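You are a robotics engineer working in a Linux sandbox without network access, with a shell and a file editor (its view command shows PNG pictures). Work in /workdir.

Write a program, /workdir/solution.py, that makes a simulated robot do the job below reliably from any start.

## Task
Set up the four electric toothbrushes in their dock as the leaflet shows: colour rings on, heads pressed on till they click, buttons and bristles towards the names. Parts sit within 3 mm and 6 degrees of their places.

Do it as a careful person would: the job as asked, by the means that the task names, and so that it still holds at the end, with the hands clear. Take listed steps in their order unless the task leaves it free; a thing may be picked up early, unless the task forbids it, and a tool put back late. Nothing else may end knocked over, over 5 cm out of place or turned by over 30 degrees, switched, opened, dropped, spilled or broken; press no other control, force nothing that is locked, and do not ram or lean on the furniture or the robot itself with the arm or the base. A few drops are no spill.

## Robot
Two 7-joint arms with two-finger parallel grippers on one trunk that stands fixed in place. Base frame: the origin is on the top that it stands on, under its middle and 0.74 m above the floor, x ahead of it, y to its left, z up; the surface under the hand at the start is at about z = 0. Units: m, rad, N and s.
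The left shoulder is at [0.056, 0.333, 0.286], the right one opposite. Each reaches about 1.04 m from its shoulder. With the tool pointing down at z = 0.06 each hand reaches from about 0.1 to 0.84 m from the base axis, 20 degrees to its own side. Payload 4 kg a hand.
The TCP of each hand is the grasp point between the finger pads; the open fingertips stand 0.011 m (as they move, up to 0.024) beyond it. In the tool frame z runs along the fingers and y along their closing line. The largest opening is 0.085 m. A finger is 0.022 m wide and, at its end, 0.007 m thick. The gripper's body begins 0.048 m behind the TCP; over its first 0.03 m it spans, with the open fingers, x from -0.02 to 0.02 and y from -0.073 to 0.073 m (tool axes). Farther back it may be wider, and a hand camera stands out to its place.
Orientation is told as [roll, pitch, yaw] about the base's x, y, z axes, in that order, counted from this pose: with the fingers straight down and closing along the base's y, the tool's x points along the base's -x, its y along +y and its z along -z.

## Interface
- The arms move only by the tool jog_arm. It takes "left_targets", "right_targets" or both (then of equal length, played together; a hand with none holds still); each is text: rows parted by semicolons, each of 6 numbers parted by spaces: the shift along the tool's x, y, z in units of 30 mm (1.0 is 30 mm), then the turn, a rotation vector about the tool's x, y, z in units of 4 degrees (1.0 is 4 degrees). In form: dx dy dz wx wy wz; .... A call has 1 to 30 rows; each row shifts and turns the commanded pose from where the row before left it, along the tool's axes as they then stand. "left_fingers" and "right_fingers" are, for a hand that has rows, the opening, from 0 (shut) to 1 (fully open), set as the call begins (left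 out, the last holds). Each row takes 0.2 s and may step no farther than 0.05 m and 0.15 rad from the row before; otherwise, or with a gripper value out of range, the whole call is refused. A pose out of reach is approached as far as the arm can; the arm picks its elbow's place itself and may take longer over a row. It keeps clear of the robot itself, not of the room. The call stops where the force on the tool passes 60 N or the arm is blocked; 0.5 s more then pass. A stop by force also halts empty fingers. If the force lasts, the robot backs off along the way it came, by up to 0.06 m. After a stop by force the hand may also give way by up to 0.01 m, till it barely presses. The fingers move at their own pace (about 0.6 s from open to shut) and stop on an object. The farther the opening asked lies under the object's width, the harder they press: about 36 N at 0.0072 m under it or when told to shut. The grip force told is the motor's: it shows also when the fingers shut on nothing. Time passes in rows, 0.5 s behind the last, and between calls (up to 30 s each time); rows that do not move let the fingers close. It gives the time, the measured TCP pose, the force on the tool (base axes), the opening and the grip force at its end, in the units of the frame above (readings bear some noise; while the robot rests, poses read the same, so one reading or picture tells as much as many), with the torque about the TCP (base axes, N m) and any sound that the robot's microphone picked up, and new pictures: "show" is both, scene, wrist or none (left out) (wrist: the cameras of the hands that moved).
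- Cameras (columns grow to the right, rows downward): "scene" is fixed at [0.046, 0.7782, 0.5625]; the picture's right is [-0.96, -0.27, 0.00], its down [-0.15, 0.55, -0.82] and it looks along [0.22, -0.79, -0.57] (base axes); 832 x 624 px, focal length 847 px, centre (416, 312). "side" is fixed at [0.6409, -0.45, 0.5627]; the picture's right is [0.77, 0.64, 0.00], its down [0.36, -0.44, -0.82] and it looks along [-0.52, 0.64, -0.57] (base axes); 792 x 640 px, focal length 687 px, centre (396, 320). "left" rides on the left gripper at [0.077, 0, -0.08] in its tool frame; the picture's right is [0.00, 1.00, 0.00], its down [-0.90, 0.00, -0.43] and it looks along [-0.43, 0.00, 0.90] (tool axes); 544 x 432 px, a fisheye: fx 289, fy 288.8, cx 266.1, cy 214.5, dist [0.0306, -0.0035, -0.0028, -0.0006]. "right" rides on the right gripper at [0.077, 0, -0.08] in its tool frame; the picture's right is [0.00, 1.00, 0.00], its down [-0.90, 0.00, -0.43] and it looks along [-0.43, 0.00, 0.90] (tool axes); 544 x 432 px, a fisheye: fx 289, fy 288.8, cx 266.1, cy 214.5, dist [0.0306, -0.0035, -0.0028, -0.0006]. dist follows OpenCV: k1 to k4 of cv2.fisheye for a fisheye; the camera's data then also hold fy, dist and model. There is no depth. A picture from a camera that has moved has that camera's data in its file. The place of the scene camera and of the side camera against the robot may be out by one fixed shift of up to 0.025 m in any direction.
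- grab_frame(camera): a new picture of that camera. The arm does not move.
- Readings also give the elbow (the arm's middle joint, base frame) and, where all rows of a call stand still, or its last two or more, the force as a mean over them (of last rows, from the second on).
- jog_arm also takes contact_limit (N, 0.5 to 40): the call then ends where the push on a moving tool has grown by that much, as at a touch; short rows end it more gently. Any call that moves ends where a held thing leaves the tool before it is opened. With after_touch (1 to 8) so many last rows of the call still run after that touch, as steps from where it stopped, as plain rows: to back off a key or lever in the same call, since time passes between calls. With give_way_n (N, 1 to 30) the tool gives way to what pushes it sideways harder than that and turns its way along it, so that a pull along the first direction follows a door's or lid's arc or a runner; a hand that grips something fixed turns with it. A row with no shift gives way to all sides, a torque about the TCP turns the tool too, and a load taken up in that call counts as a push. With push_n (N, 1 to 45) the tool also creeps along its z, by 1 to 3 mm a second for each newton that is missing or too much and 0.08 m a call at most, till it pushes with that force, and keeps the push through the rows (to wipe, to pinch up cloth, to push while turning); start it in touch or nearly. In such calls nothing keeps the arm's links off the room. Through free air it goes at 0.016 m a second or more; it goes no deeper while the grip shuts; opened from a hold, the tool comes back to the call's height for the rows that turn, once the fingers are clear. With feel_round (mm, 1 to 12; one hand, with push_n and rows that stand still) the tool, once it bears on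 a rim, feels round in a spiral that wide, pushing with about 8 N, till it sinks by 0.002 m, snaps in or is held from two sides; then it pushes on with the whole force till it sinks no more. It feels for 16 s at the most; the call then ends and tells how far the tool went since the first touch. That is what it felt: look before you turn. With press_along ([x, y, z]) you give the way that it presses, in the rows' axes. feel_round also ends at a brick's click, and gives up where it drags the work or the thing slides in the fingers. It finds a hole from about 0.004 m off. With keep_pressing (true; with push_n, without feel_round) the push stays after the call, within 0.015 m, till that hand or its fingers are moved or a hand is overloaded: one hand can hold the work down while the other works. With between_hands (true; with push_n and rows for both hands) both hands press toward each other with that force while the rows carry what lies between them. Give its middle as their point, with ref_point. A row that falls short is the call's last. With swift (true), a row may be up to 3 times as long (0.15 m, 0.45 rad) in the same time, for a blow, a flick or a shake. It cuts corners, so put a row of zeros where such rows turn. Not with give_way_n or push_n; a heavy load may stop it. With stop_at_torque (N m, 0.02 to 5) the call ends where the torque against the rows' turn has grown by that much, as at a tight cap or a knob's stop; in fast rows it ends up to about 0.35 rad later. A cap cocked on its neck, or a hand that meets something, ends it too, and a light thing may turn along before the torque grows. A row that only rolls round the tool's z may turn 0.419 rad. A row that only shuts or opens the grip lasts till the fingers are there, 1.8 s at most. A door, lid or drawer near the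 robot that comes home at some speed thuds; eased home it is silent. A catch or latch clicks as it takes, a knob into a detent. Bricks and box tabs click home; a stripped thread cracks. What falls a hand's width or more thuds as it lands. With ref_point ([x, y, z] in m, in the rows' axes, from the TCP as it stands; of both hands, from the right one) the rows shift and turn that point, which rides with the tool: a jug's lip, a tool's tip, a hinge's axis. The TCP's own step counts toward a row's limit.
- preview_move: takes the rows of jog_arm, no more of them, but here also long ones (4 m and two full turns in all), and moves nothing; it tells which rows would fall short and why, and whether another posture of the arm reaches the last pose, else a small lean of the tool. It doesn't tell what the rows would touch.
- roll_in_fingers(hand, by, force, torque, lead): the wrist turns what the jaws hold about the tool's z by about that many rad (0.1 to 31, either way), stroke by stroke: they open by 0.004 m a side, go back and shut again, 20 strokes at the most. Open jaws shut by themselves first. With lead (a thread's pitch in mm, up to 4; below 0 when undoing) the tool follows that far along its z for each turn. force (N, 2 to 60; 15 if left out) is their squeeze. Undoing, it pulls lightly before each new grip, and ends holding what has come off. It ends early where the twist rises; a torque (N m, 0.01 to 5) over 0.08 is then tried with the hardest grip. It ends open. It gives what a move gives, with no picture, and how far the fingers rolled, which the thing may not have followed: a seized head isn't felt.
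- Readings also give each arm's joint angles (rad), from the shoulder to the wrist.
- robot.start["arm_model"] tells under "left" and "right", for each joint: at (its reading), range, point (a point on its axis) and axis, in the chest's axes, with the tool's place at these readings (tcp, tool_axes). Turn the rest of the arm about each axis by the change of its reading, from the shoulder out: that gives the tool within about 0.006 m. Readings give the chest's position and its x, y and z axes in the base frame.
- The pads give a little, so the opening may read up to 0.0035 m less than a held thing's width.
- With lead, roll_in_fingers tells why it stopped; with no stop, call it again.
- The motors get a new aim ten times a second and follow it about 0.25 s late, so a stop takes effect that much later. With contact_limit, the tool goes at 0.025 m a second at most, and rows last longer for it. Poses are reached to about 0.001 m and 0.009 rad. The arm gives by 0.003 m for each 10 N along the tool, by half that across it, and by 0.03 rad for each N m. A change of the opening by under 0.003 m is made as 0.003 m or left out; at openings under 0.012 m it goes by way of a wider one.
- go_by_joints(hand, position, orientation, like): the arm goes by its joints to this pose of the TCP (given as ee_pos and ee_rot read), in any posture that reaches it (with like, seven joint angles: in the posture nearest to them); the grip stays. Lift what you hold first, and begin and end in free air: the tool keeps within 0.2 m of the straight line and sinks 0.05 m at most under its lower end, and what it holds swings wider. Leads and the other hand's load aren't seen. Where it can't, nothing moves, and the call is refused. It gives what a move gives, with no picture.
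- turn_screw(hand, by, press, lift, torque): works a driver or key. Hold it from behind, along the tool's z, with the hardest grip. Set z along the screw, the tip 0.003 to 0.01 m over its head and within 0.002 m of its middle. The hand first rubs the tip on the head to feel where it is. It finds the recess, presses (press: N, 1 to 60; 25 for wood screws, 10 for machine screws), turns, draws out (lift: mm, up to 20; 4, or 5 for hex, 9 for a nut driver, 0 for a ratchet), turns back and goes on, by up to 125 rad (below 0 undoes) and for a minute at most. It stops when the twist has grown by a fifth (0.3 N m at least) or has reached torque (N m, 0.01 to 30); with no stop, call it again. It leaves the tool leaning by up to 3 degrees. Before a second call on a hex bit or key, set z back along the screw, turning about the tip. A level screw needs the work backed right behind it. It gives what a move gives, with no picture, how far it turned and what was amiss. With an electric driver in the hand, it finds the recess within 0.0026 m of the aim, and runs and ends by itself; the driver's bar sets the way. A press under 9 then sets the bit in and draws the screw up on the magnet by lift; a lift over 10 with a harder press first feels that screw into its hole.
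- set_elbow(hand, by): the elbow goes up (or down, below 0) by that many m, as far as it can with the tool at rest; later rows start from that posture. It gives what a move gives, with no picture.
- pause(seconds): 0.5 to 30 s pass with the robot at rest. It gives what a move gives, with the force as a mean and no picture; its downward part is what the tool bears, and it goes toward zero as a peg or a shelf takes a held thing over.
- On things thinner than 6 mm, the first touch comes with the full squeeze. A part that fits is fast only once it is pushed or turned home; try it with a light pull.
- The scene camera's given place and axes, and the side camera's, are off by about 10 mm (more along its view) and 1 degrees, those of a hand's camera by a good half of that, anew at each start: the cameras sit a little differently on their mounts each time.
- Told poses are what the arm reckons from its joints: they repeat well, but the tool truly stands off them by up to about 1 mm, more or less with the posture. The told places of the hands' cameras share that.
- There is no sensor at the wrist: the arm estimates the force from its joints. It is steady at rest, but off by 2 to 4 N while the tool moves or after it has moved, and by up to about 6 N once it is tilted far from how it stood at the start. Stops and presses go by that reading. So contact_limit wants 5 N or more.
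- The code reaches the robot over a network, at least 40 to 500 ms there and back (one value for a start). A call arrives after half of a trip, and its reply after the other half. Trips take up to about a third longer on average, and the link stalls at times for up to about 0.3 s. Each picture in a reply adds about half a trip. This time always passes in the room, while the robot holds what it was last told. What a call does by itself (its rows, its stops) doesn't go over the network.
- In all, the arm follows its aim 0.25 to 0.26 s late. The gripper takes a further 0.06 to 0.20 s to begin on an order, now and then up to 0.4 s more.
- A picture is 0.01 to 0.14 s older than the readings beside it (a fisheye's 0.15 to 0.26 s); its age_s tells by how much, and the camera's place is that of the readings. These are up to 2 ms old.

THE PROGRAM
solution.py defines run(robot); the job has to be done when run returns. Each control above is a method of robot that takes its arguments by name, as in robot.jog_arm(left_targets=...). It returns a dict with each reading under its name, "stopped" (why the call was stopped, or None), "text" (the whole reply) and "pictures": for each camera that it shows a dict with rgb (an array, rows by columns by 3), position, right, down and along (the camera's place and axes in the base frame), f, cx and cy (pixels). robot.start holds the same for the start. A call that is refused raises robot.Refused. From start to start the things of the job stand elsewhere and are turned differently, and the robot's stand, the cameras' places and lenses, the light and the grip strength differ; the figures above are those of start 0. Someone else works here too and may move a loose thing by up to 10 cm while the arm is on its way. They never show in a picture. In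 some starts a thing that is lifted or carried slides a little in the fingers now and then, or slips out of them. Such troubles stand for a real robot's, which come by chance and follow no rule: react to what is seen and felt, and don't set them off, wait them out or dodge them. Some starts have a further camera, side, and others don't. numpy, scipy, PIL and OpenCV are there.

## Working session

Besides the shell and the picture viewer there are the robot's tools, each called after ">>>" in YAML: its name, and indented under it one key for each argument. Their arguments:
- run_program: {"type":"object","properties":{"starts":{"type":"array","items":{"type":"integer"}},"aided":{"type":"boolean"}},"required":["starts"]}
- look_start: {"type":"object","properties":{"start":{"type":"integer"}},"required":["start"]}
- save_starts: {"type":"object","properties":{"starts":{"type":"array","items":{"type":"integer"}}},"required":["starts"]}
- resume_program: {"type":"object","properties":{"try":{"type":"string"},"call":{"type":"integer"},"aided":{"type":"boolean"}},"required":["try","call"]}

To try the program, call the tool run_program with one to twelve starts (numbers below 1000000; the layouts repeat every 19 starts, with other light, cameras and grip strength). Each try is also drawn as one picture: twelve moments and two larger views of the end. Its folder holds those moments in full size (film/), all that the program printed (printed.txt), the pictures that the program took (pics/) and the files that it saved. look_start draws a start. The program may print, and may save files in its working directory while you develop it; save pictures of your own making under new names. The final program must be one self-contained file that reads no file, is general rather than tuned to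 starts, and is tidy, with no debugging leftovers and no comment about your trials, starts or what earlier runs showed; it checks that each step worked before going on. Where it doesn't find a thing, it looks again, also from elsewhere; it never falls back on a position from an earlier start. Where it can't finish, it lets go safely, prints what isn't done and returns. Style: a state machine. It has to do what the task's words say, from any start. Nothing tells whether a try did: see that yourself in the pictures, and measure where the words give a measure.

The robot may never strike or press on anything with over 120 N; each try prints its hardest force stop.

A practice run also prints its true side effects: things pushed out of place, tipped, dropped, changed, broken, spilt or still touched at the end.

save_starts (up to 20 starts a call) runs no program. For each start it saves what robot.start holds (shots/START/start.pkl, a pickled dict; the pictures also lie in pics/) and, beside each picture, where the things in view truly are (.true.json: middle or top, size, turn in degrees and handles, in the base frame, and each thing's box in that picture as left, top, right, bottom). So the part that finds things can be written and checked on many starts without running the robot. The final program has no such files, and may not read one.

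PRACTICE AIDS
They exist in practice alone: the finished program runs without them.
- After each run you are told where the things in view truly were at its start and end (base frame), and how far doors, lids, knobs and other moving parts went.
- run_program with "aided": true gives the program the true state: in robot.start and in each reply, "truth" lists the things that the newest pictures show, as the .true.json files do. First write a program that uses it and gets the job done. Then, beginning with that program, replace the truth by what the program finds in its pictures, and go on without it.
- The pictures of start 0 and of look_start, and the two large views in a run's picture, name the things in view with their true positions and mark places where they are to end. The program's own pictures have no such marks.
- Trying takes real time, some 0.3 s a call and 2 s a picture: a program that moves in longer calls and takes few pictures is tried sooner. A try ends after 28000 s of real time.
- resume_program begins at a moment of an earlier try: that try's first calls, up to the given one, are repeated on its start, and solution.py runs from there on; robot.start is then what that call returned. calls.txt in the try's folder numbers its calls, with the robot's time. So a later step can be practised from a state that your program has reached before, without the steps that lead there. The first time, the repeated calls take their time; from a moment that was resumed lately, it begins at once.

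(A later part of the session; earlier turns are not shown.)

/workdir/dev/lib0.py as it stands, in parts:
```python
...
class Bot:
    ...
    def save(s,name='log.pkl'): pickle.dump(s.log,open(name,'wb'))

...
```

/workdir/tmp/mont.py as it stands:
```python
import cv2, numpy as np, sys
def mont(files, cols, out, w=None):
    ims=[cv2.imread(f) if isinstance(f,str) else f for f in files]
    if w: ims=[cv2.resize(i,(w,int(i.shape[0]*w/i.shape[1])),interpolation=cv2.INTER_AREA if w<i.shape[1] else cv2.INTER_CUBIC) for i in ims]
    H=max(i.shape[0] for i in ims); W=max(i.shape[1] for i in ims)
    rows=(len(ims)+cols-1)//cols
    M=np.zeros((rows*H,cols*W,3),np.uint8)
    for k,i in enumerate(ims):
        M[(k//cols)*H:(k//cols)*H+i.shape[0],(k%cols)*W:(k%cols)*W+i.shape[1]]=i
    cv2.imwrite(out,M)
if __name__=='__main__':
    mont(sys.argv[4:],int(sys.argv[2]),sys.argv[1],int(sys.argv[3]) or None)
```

>>> run_program:
  starts: [0]
  aided: true

```text
start 0: the program ran to its end; ended at 61 s after 78 calls; force stops 0; side effects: none; picture: runs/003_start0/film.png
truly, at the start (base frame, m): toothbrush dock middle [0.289, 0.225, 0.017], turned -171.0 degrees; black toothbrush handle middle [0.152, 0.419, 0.085], turned -41.0 degrees; red brush ring middle [0.183, -0.172, 0.004], turned 162.0 degrees; white toothbrush handle middle [0.328, 0.351, 0.085], turned -123.0 degrees; purple brush ring middle [0.242, 0.081, 0.004], turned 161.0 degrees; pink toothbrush handle middle [0.151, 0.335, 0.085], turned -19.0 degrees; yellow brush ring middle [0.298, -0.219, 0.004], turned 1.0 degrees; green toothbrush handle middle [0.38, 0.344, 0.085], turned -80.0 degrees; blue brush ring middle [0.303, 0.082, 0.004], turned 50.0 degrees; fresh brush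 head middle [0.197, 0.012, 0.05], turned -81.0 degrees; fresh brush head middle [0.203, -0.028, 0.05], turned -81.0 degrees; fresh brush head middle [0.209, -0.067, 0.05], turned -81.0 degrees; fresh brush head middle [0.215, -0.107, 0.05], turned -81.0 degrees; brush head holder middle [0.208, -0.047, 0.014], turned -81.0 degrees; leaflet middle [0.594, 0.145, 0.133], turned -91.0 degrees
truly, at the end (base frame, m): toothbrush dock middle [0.289, 0.225, 0.017], turned -171.0 degrees; black toothbrush handle middle [0.152, 0.419, 0.085], turned -41.0 degrees; red brush ring middle [0.183, -0.172, 0.004], turned 162.0 degrees; white toothbrush handle middle [0.328, 0.351, 0.085], turned -123.0 degrees; purple brush ring middle [0.242, 0.081, 0.004], turned 161.0 degrees; pink toothbrush handle middle [0.151, 0.335, 0.085], turned -19.0 degrees; yellow brush ring middle [0.298, -0.219, 0.004], turned 1.0 degrees; green toothbrush handle middle [0.38, 0.344, 0.085], turned -80.0 degrees; blue brush ring middle [0.303, 0.082, 0.004], turned 50.0 degrees; fresh brush head middle [0.197, 0.012, 0.05], turned -81.0 degrees; fresh brush head middle [0.203, -0.028, 0.05], turned -81.0 degrees; fresh brush head middle [0.209, -0.067, 0.05], turned -81.0 degrees; fresh brush head middle [0.215, -0.107, 0.05], turned -81.0 degrees; leaflet middle [0.594, 0.145, 0.133], turned -91.0 degrees; brush head holder middle [0.208, -0.047, 0.014], turned -81.0 degrees; snake plant middle [0.645, -0.39, 0.25], turned -90.0 degrees
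g 0.21 q [0.396, 0.571, -0.993, 1.541, 0.492, 1.299, 1.693] F [-1.6, 1.5, 0.6] w 0.0852 t 32.6
move right [ 0.24  -0.042  0.134] err [ 0.5 -0.6  0.2] ang 0.37 q [0.283, 0.545, -1.011, 2.086, 0.63, 0.852, 1.627] F [0.2, 0.8, -0.2] w 0.0852 t 34.1
move right [ 0.268 -0.037  0.113] err [0.5 0.3 0.8] ang 0.35 q [0.141, 0.922, -1.045, 1.742, 0.449, 1.189, 1.983] F [-2.1, 1.2, -0.5] w 0.0852 t 36.7
move right [ 0.21  -0.073  0.134] err [0.5 0.1 1.1] ang 0.27 q [0.089, 0.812, -1.503, 2.203, 0.939, 1.107, 2.763] F [1.1, 0.3, 1.0] w 0.0852 t 41.0
move right [ 0.213 -0.094  0.127] err [0.4 0.5 0.6] ang 0.14 q [-0.422, 0.942, -1.67, 2.524, 1.297, 0.712, 2.724] F [-0.8, 0.2, 0.0] w 0.0852 t 43.6
heads150_30 right hand would fall short: row 1 (row 1: joint 6, 7 at its end (1 is at the shoulder); short by 0.015 m and 0.262 rad; another posture of the arm reaches the last pose)
heads189_30 right hand would fall short: row 1, 2 (row 1: joint 6, 7 at its end (1 is at the shoulder); short by 0.004 m and 0.14 rad; another posture of the arm reaches the last pose)
heads189_45 right hand would fall short: row 1, 2 (row 1: joint 6, 7 at its end (1 is at the shoulder); short by 0.006 m and 0.209 rad; another posture of the arm reaches the last pose)
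move right [ 0.213 -0.094  0.277] err [-0.1 -0.2  0.5] ang 0.16 q [-0.426, 1.049, -2.304, 2.206, 0.859, 1.33, 2.803] F [-0.4, -0.4, 0.5] w 0.0852 t 46.7
move right [ 0.3 -0.3  0.3] err [ 0.8 -0.2  0.9] ang 0.65 q [-0.726, 1.096, -2.363, 1.986, 0.744, 1.967, 3.068] F [-0.1, -1.1, -0.1] w 0.0852 t 48.3
move left [0.361 0.351 0.21 ] err [-0.2 -0.5  0.3] ang 0.11 q [-1.148, 0.618, -1.593, 2.059, 0.674, 1.19, 2.402] F [-2.4, -0.1, 1.8] w 0.0852 t 50.9
move left [0.382 0.327 0.204] err [0.2 0.2 1. ] ang 0.33 q [-0.571, 0.869, -1.333, 1.696, 0.7, 1.714, 2.731] F [-0.8, 0.3, 1.7] w 0.0852 t 53.7
move left [0.338 0.355 0.193] err [ 0.5 -0.3  0.8] ang 0.38 q [-1.236, 1.363, -2.22, 2.262, 1.026, 1.553, 2.995] F [0.5, 0.2, 2.2] w 0.0852 t 57.1
white-90_35 left hand would fall short: row 1 (row 1: joint 6, 7 at its end (1 is at the shoulder); short by 0.021 m and 0.297 rad; another posture of the arm reaches the last pose)
white-90_50 left hand would fall short: row 1 (row 1: joint 6, 7 at its end (1 is at the shoulder); short by 0.03 m and 0.436 rad; another posture of the arm reaches the last pose)
move left [0.32  0.386 0.161] err [-0.2  1.   2.2] ang 0.62 q [-1.143, 2.152, -2.951, 2.332, 1.035, 2.049, 3.06] F [-1.7, 0.1, 2.1] w 0.0852 t 60.0
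```

```bash
cd /workdir; cat > tmp/lg.py <<'EOF'
import pickle,sys,cv2,numpy as np
sys.path.insert(0,'/workdir/tmp')
from mont import mont
def load(run): return pickle.load(open(f'/workdir/runs/{run}/log.pkl','rb'))
def show(L,idx,cols,out='/workdir/tmp/a.png',w=None):
    ims=[]
    for i in idx:
        im=L[i]['rgb'][:,:,::-1].copy()
        cv2.putText(im,f"{i} {L[i].get('tag','')}",(5,15),0,0.5,(0,255,255),1); ims.append(im)
    mont(ims,cols,out,w)
def crop(L,i,x0,y0,x1,y1,k):
    return cv2.resize(L[i]['rgb'][y0:y1,x0:x1,::-1],None,fx=k,fy=k,interpolation=cv2.INTER_CUBIC)
if __name__=='__main__':
    L=load(sys.argv[1]); print(len(L))
    idx=eval(sys.argv[2]) if len(sys.argv)>2 else range(len(L))
    show(L,idx,int(sys.argv[3]) if len(sys.argv)>3 else 3,w=int(sys.argv[4]) if len(sys.argv)>4 else None)
EOF
python3 tmp/lg.py 003_start0 "range(0,9)" 3; cp tmp/a.png tmp/b.png;  python3 tmp/lg.py 003_start0 "range(9,18)" 3
```

```text
18
18
```

View /workdir/tmp/b.png

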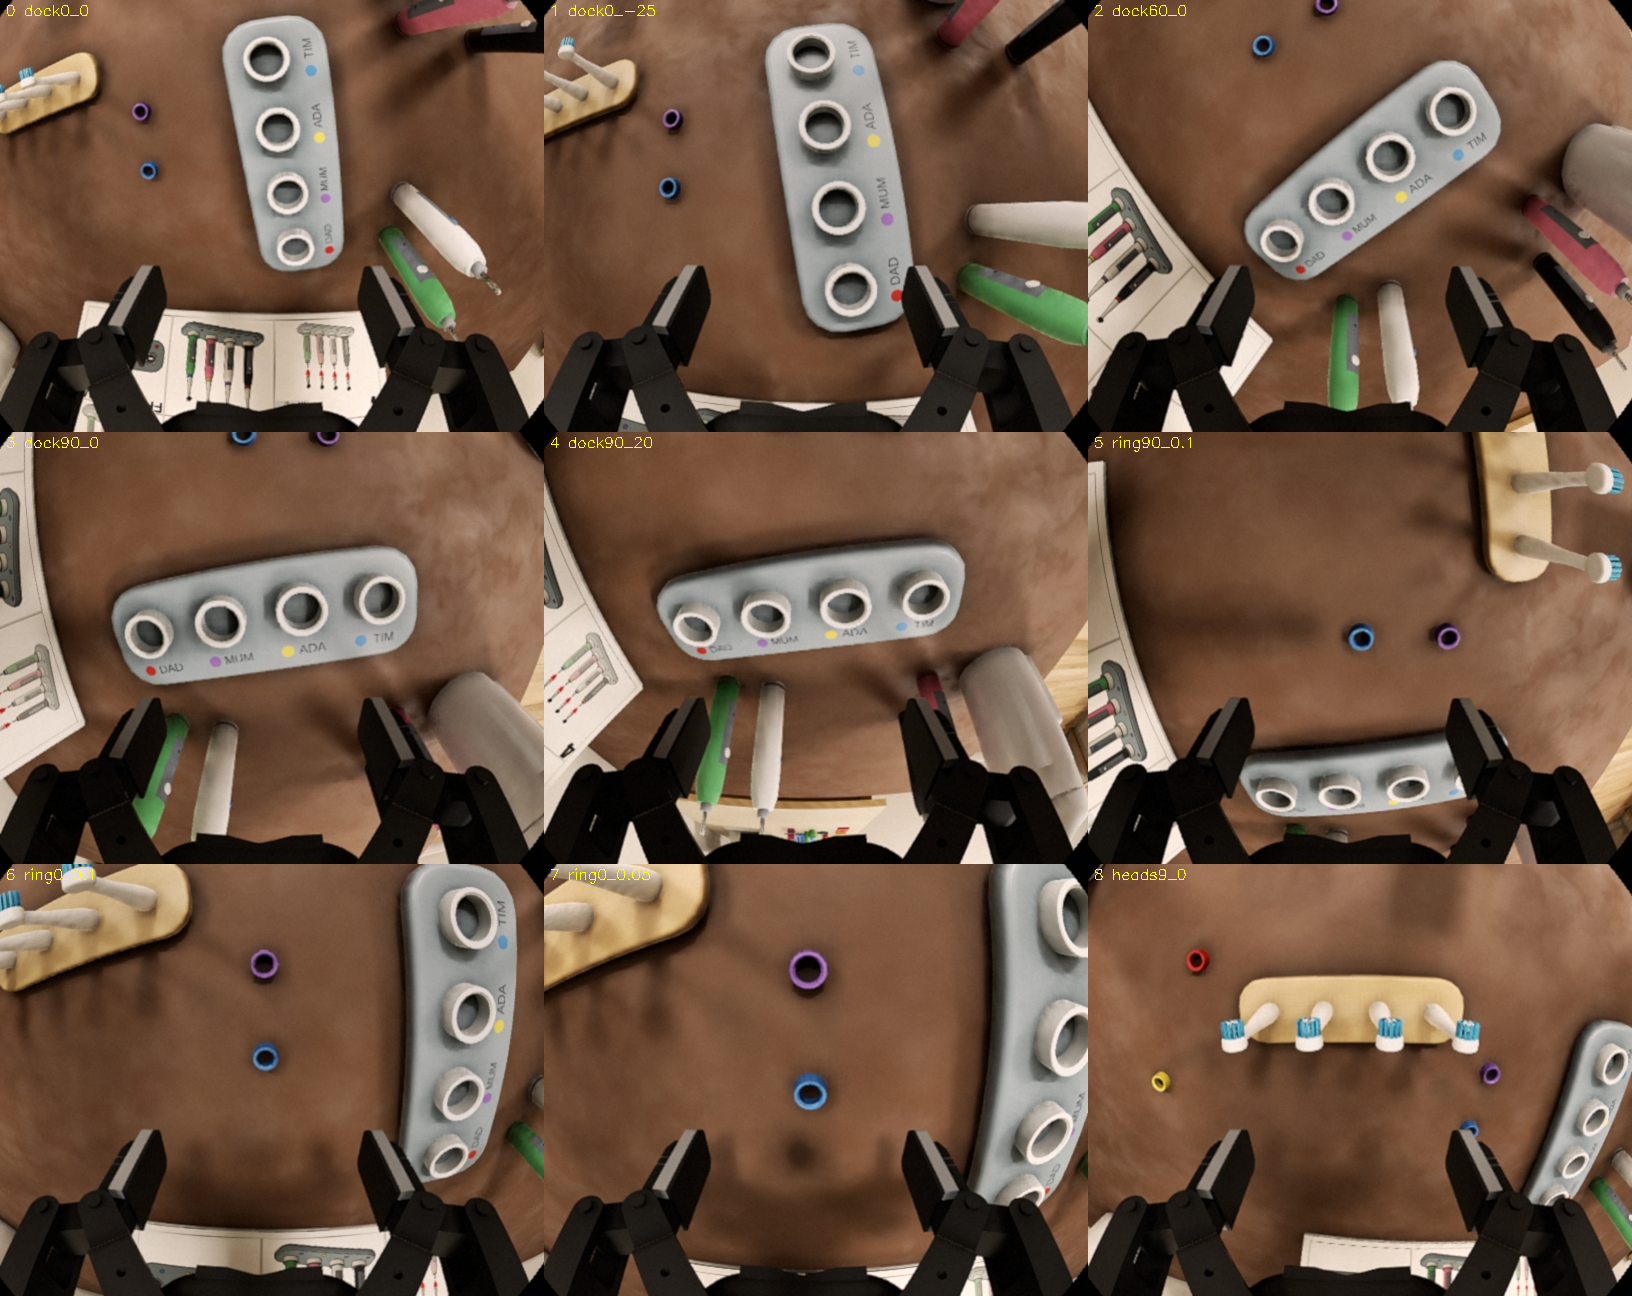

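View /workdir/tmp/a.png

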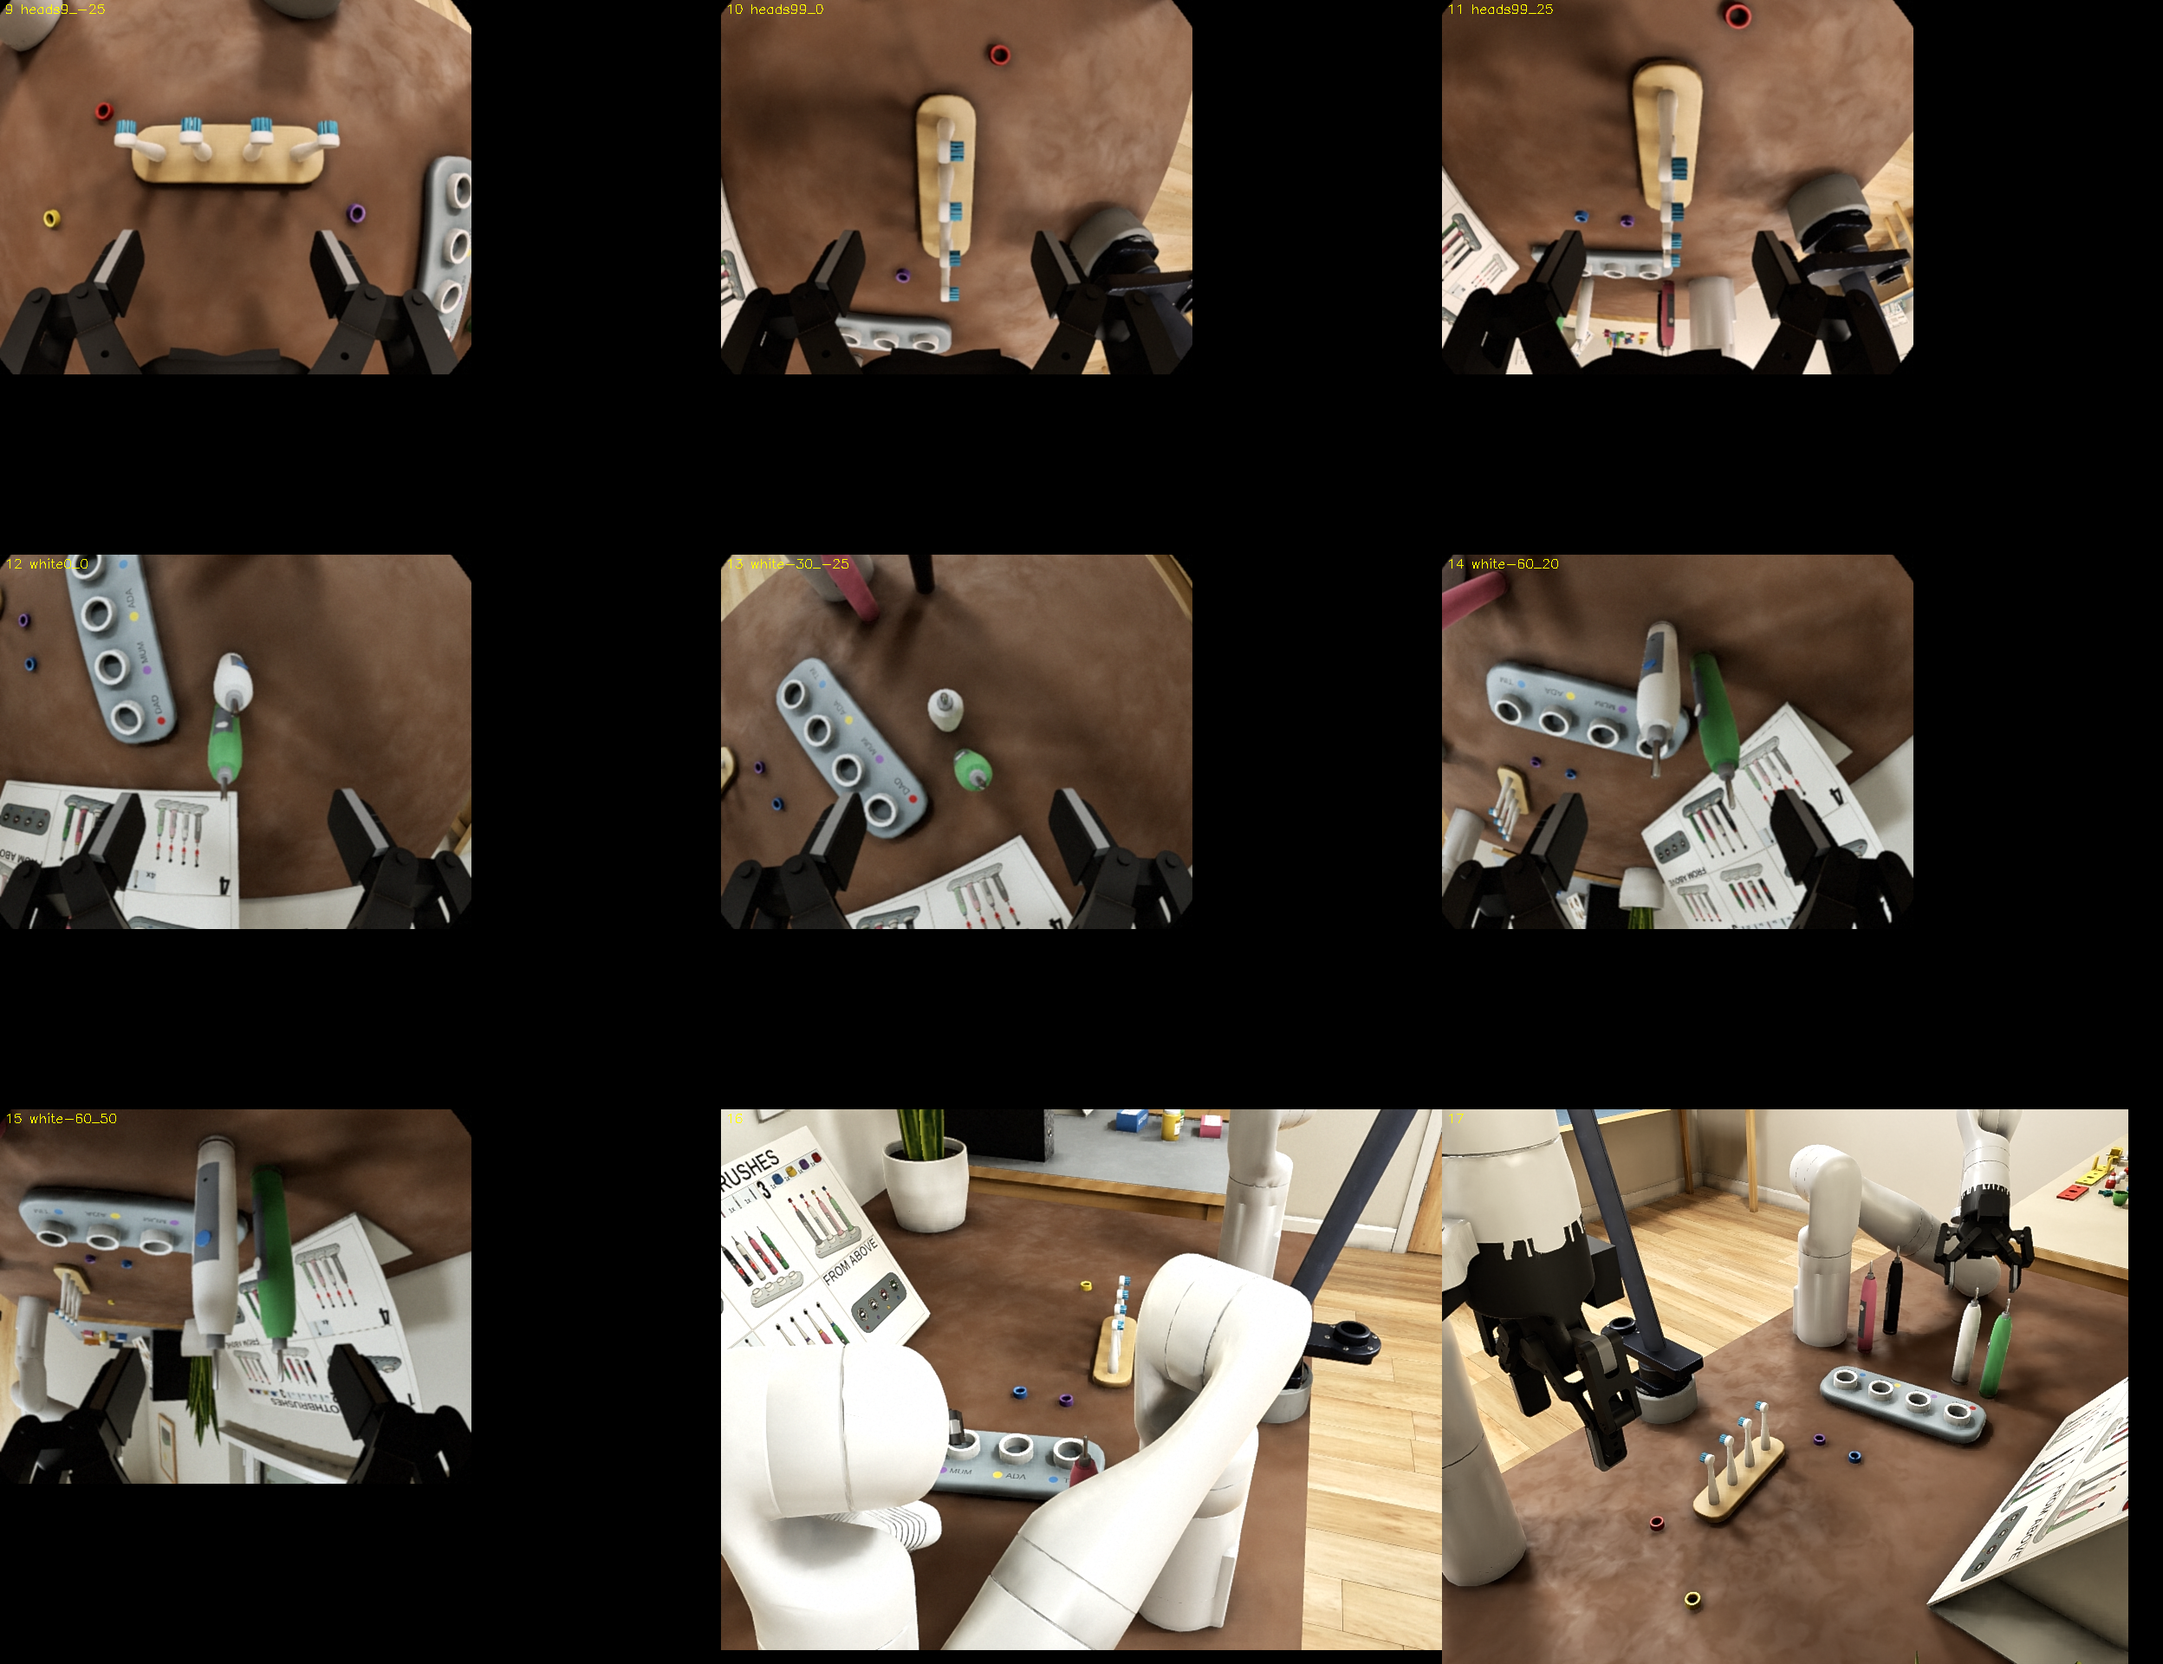

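```bash
cd /workdir; python3 - <<'EOF'
import sys; sys.path.insert(0,'tmp')
from lg import *
L=load('003_start0')
a=crop(L,15,210,20,370,320,3.3)[::-1,::-1]
b=crop(L,14,210,60,400,300,3.3)[::-1,::-1]
c=crop(L,11,220,70,320,320,4)[::-1,::-1]
mont([a,b,c],3,'tmp/a.png')
EOF
```

```text
(no output)
```

View /workdir/tmp/a.png

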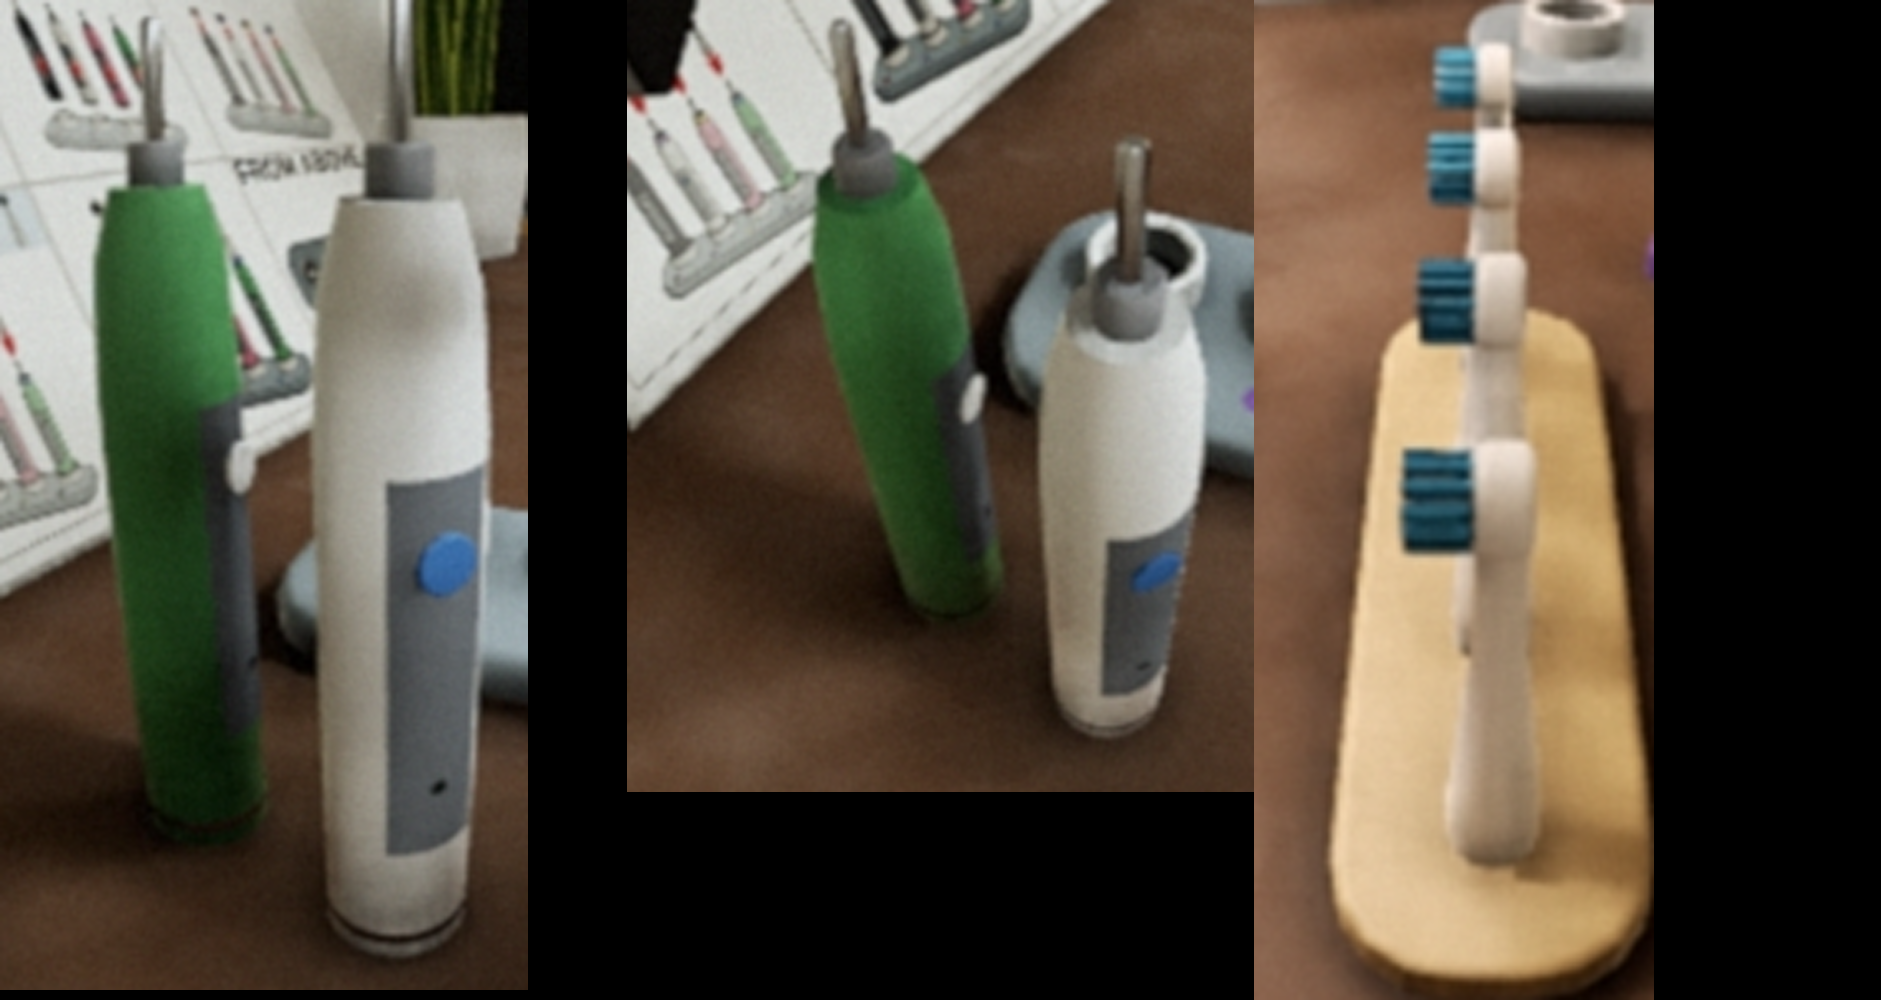

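```bash
cd /workdir; cat > dev/vis0.py <<'EOF'
import numpy as np, cv2, math
from scipy.spatial.transform import Rotation as Rot
from scipy.ndimage import map_coordinates
class Cam:
    def __init__(s,pic,corr=None):
        s.pic=pic; s.rgb=pic['rgb']
        A=np.array([pic['right'],pic['down'],pic['along']],float).T
        U,_,V=np.linalg.svd(A); s.R0=U@V; s.c0=np.array(pic['position'],float)
        s.fx=pic['f']; s.fy=pic.get('fy',pic['f']); s.cx=pic['cx']; s.cy=pic['cy']
        s.k=pic.get('dist'); s.fish=pic.get('model')=='fisheye'
        s.set(np.zeros(6) if corr is None else corr)
    def set(s,corr):
        s.c=s.c0+s.R0@corr[:3]; s.R=s.R0@Rot.from_rotvec(corr[3:6]).as_matrix(); return s
    def proj(s,P):
        Q=(np.asarray(P,float)-s.c)@s.R
        x,y,z=Q[...,0],Q[...,1],Q[...,2]
        if s.fish:
            r=np.hypot(x,y)+1e-12; t=np.arctan2(r,z); t2=t*t; k=s.k
            g=t*(1+t2*(k[0]+t2*(k[1]+t2*(k[2]+t2*k[3]))))/r
        else: g=1/z
        return np.stack([s.cx+s.fx*g*x,s.cy+s.fy*g*y],-1)
    def ray(s,uv):
        uv=np.asarray(uv,float); x=(uv[...,0]-s.cx)/s.fx; y=(uv[...,1]-s.cy)/s.fy
        if s.fish:
            d=np.hypot(x,y)+1e-12; t=d.copy(); k=s.k
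            for _ in range(8):
                t2=t*t; t=d/(1+t2*(k[0]+t2*(k[1]+t2*(k[2]+t2*k[3]))))
            v=np.stack([np.sin(t)*x/d,np.sin(t)*y/d,np.cos(t)],-1)
        else:
            v=np.stack([x,y,np.ones_like(x)],-1); v/=np.linalg.norm(v,axis=-1,keepdims=True)
        return v@s.R.T
    def onz(s,uv,z):
        v=s.ray(uv); return s.c+v*((z-s.c[2])/v[...,2])[...,None]
    def sample(s,P,img=None):
        uv=s.proj(P).astype(np.float32)
        return cv2.remap(s.rgb if img is None else img,uv[...,0],uv[...,1],cv2.INTER_CUBIC)
def ortho(cam,c,yaw,z,w,h,res):
    xs=(np.arange(int(w/res))-(int(w/res)-1)/2)*res; ys=-(np.arange(int(h/res))-(int(h/res)-1)/2)*res
    X,Y=np.meshgrid(xs,ys); ca,sa=math.cos(yaw),math.sin(yaw)
    return cam.sample(np.stack([c[0]+ca*X-sa*Y,c[1]+sa*X+ca*Y,np.full_like(X,z)],-1))
def edge(img,uv,n,L,sign=None):
    ts=np.arange(-L,L+0.01,0.25)
    pts=uv[:,None]+n[:,None]*ts[None,:,None]
    v=cv2.remap(img,pts[...,0].astype(np.float32),pts[...,1].astype(np.float32),cv2.INTER_CUBIC)
    g=v[:,4:]-v[:,:-4]; tg=ts[2:-2]
    g=(np.linalg.norm(g,axis=-1) if g.ndim==3 else np.abs(g)) if sign is None else g*np.asarray(sign).reshape(-1,1)
    i=np.clip(g.argmax(1),1,g.shape[1]-2); r=np.arange(len(g))
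    a,b,c=g[r,i-1],g[r,i],g[r,i+1]
    off=np.clip(0.5*(a-c)/np.minimum(a-2*b+c,-1e-6),-1,1)
    return tg[i]+0.25*off,b
EOF
python3 - <<'EOF'
import sys; sys.path[:0]=['tmp','dev']
from lg import *; from vis0 import *; from lib0 import rpy
L=load('003_start0')
for p in L[:16:3]:
    c=Cam(p); h=p['cam']; R=rpy(p['read'][h+'_ee_rot']); t=np.array(p['read'][h+'_ee_pos'])
    print(h,np.round(R.T@(c.c-t),4),np.round(np.degrees(Rot.from_matrix(R.T@c.R).as_euler('zyx')),2), p['age_s'])
from scipy.optimize import least_squares
idx=[0,1,2,3,4,5,6,7,9]
cams=[Cam(L[i]) for i in idx]
ims=[ortho(c,[0.289,0.225],math.radians(-171),0.034,0.28,0.11,0.0005)[:,:,::-1] for c in cams[:6]]
mont(ims,2,'tmp/a.png')
EOF
```

```text
right [ 0.0766  0.0008 -0.08  ] [ 8.99e+01 -2.54e+01  3.00e-02] 0.236
right [ 0.0761 -0.0004 -0.08  ] [ 89.95 -25.39  -0.1 ] 0.241
right [ 0.0765  0.001  -0.0798] [ 89.89 -25.4    0.  ] 0.234
right [ 0.0766  0.0008 -0.0802] [ 8.992e+01 -2.535e+01  4.000e-02] 0.239
left [ 0.0767 -0.0001 -0.0797] [ 8.990e+01 -2.538e+01  4.000e-02] 0.219
left [ 0.0775  0.0003 -0.0795] [ 8.986e+01 -2.553e+01 -3.000e-02] 0.221
```

View /workdir/tmp/a.png

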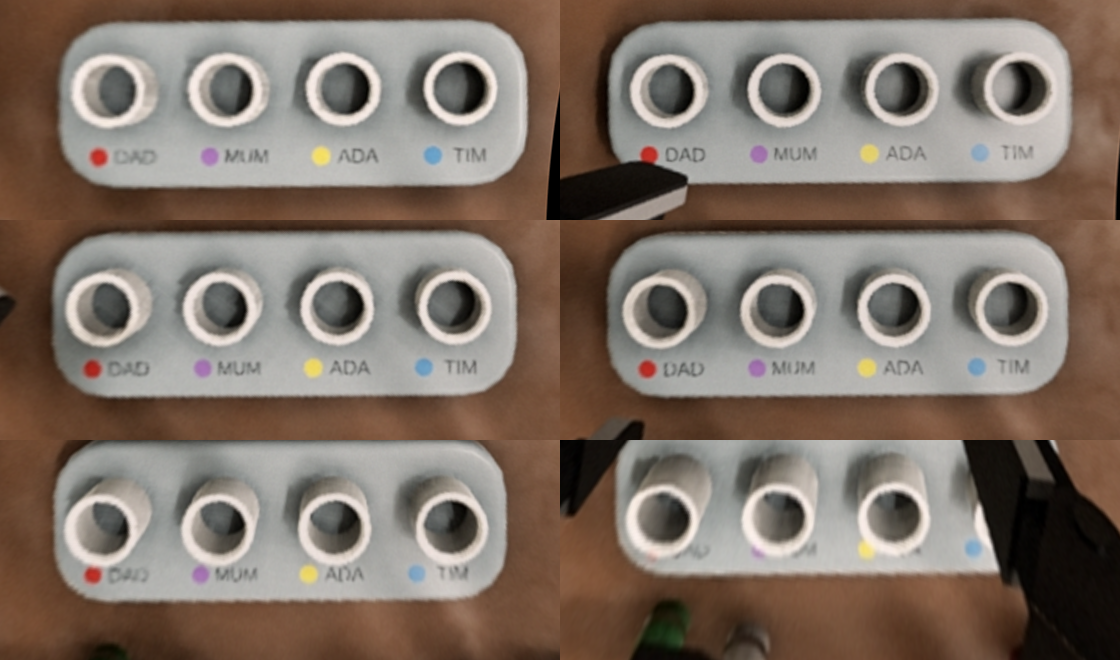

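```bash
cd /workdir; cat > tmp/fitdock.py <<'EOF'
import sys; sys.path[:0]=['tmp','dev']
from lg import *; from vis0 import *; from lib0 import rpy,Ry,Rz
from scipy.optimize import least_squares
L=load('003_start0')
RN=Ry(-math.radians(25.4))@Rz(math.pi/2)
for p in L[:16]:
    c=Cam(p); h=p['cam']; R=rpy(p['read'][h+'_ee_rot']); t=np.array(p['read'][h+'_ee_pos'])
    print(h,np.round((c.c-t-R@[0.077,0,-0.08])*1000,1),np.round(np.degrees(Rot.from_matrix(R@RN@c.R.T).as_rotvec()),2))
idx=[0,1,2,3,4,6,7]
cams=[Cam(L[i]) for i in idx]
gs=[cv2.GaussianBlur(c.rgb.astype(np.float32),(0,0),0.6) for c in cams]
a=np.linspace(0,2*np.pi,32,endpoint=False); U=np.stack([np.cos(a),np.sin(a),0*a],1)
# x: corr6, dock x,y,yaw, pitch, yoff, ztop, rout, rin, dotx, doty, dotz, dotr, dotpitch
x=np.r_[np.zeros(6),0.289,0.225,math.radians(-171),0.06,0.012,0.034,0.0185,0.0145,-0.011,-0.024,0.02,0.0047,0.06]
def pts(x,d=0):
    P=[]
    for k in range(4):
        s=np.array([(k-1.5)*x[9],x[10],x[11]])
        P+=[s+U*(x[12]+d),s+U*(x[13]+d),np.array([(k-1.5)*x[18]+x[14],x[15],x[16]])+U*(x[17]+d)]
    return np.concatenate(P)@Rz(x[8]).T+[x[6],x[7],0]
kind=np.tile(np.repeat([0,1,2],32),4)
# init by red/purple/blue dots from hand-read ortho positions
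x[:3]=0
def clicks():
    O={0:[(108,91),(225,90),(343,89),(460,89)],1:[(107,90),(224,90),(341,90),(458,88)],2:[(101,88),(219,87),(336,86),(453,85)],3:[(99,90),(217,89),(334,89),(451,88)],4:[(100,88),(218,88),(335,88),(451,87)]}
    out=[]
    for i,v in O.items():
        for k,(u,w) in enumerate(v):
            P=Rz(math.radians(-171))@[(u-279.5)*0.0005,-(w-109.5)*0.0005,0]+[0.289,0.225,0.034]
            out.append((i,k,cams[i].set(np.zeros(6)).proj(P)))
    return out
C=clicks()
def f0(y):
    z=x.copy(); z[:10]=y
    return np.concatenate([cams[i].set(z[:6]).proj(Rz(z[8])@[(k-1.5)*z[9],z[10],z[11]]+[z[6],z[7],0])-uv for i,k,uv in C]+[y[:3]/0.006,y[3:6]/0.01])
x[:10]=least_squares(f0,x[:10],x_scale=0.001).x; print(np.round(x,4))
x[18]=x[9]
for it,Ls in enumerate([4,3,2,2,2]):
    obs=[]
    for j,(c,g) in enumerate(zip(cams,gs)):
        c.set(x[:6]); uv=c.proj(pts(x)); n=c.proj(pts(x,0.0005))-uv
        t=np.roll(uv.reshape(-1,32,2),1,1)-np.roll(uv.reshape(-1,32,2),-1,1); t=t.reshape(-1,2); nn=np.stack([t[:,1],-t[:,0]],1); nn*=np.sign((nn*n).sum(1))[:,None]; n=nn/np.linalg.norm(nn,axis=1)[:,None]
        o,s=edge(g.mean(2),uv,n,Ls,np.where(kind==0,-1,1))
        o2,s2=edge(g,uv,n,Ls); o=np.where(kind==2,o2,o); s=np.where(kind==2,s2,s)
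        ok=(s>12)&(uv[:,0]>5)&(uv[:,0]<539)&(uv[:,1]>5)&(uv[:,1]<300)
        obs.append((ok,uv+n*o[:,None],n))
    free=[i for i in range(len(x)) if i not in(10,)]
    def f(y):
        z=x.copy(); z[free]=y; P=pts(z)
        return np.concatenate([((c.set(z[:6]).proj(P)-m)*n).sum(1)[ok] for c,(ok,m,n) in zip(cams,obs)])
    r=least_squares(f,x[free],loss='cauchy',f_scale=0.3,x_scale=0.001); x[free]=r.x
    print(np.round(x*1000,2),np.median(abs(r.fun)),len(r.fun))
print(np.degrees(x[8]))
i=0
for ok,m,n in obs: print(np.round(np.median(abs(r.fun[i:i+ok.sum()])),2),end=' '); i+=ok.sum()
np.save('tmp/x0.npy',x)
EOF
python3 tmp/fitdock.py
```

```text
right [ 0.4  0.8 -0. ] [ 0.07 -0.   -0.09]
right [0.3 1.2 0.2] [ 0.12  0.   -0.04]
right [0.1 0.8 0. ] [ 0.01 -0.04 -0.08]
right [0.4 0.9 0. ] [ 0.01 -0.07 -0.05]
right [0.6 1.  0.1] [-0.   -0.14 -0.16]
right [ 0.3  0.7 -0.2] [ 0.   -0.07 -0.12]
right [ 0.5  1.  -0.2] [ 0.05  0.   -0.1 ]
right [0.6 0.9 0.3] [ 0.03  0.   -0.06]
right [ 0.5  1.1 -0.1] [ 0.13  0.   -0.12]
right [ 0.3  0.9 -0. ] [ 0.05 -0.04 -0.1 ]
right [ 0.6  0.8 -0.2] [-0.05 -0.09 -0.12]
right [0.3 1.  0.1] [-0.05 -0.08 -0.05]
left [ 0.3 -0.1 -0.3] [ 0.08 -0.02 -0.09]
left [ 0.  -0.5 -0.6] [ 0.06  0.01 -0.02]
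left [ 0.  -0.3 -0.3] [ 0.15 -0.06 -0.12]
left [ 0.3  0.1 -0.7] [ 0.17 -0.03 -0.06]
[ 1.3000e-03  1.3000e-03 -1.1000e-03 -3.3000e-03  3.6000e-03  1.0000e-04
  2.8870e-01  2.2880e-01 -2.9783e+00  5.9100e-02  1.2000e-02  3.4000e-02
  1.8500e-02  1.4500e-02 -1.1000e-02 -2.4000e-02  2.0000e-02  4.7000e-03
  6.0000e-02]
[ 1.42000e+00  7.20000e-01 -2.55000e+00 -4.40000e+00  5.73000e+00
 -3.41000e+00  2.88000e+02  2.29430e+02 -2.97235e+03  5.97700e+01
  1.20000e+01  3.28300e+01  1.85500e+01  1.37800e+01 -1.40400e+01
 -2.41200e+01  1.93400e+01  4.30000e+00  5.99600e+01] 0.3119509289865906 2379
[ 1.63000e+00  5.30000e-01 -3.02000e+00 -5.91000e+00  4.60000e+00
 -3.00000e+00  2.88070e+02  2.29440e+02 -2.97288e+03  5.98600e+01
  1.20000e+01  3.29600e+01  1.86000e+01  1.38200e+01 -1.40600e+01
 -2.39800e+01  1.99300e+01  4.70000e+00  5.99600e+01] 0.2469568421583618 2400
[ 1.66000e+00  4.40000e-01 -3.13000e+00 -6.36000e+00  4.39000e+00
 -2.88000e+00  2.88080e+02  2.29420e+02 -2.97293e+03  5.98800e+01
  1.20000e+01  3.30000e+01  1.86000e+01  1.38300e+01 -1.40700e+01
 -2.40100e+01  1.99600e+01  4.70000e+00  5.99800e+01] 0.242822591967801 2386
[ 1.63000e+00  4.50000e-01 -3.10000e+00 -6.33000e+00  4.53000e+00
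 -2.92000e+00  2.88070e+02  2.29430e+02 -2.97288e+03  5.98700e+01
  1.20000e+01  3.29800e+01  1.86100e+01  1.38300e+01 -1.40800e+01
 -2.40100e+01  1.99600e+01  4.70000e+00  5.99700e+01] 0.24077124346322615 2387
[ 1.64000e+00  4.50000e-01 -3.11000e+00 -6.34000e+00  4.52000e+00
 -2.86000e+00  2.88080e+02  2.29420e+02 -2.97291e+03  5.98700e+01
  1.20000e+01  3.30200e+01  1.86000e+01  1.38300e+01 -1.40800e+01
 -2.40200e+01  1.99500e+01  4.70000e+00  5.99800e+01] 0.24158526198099362 2388
-170.3351854044917
0.21 0.19 0.2 0.24 0.3 0.3 0.65 
```

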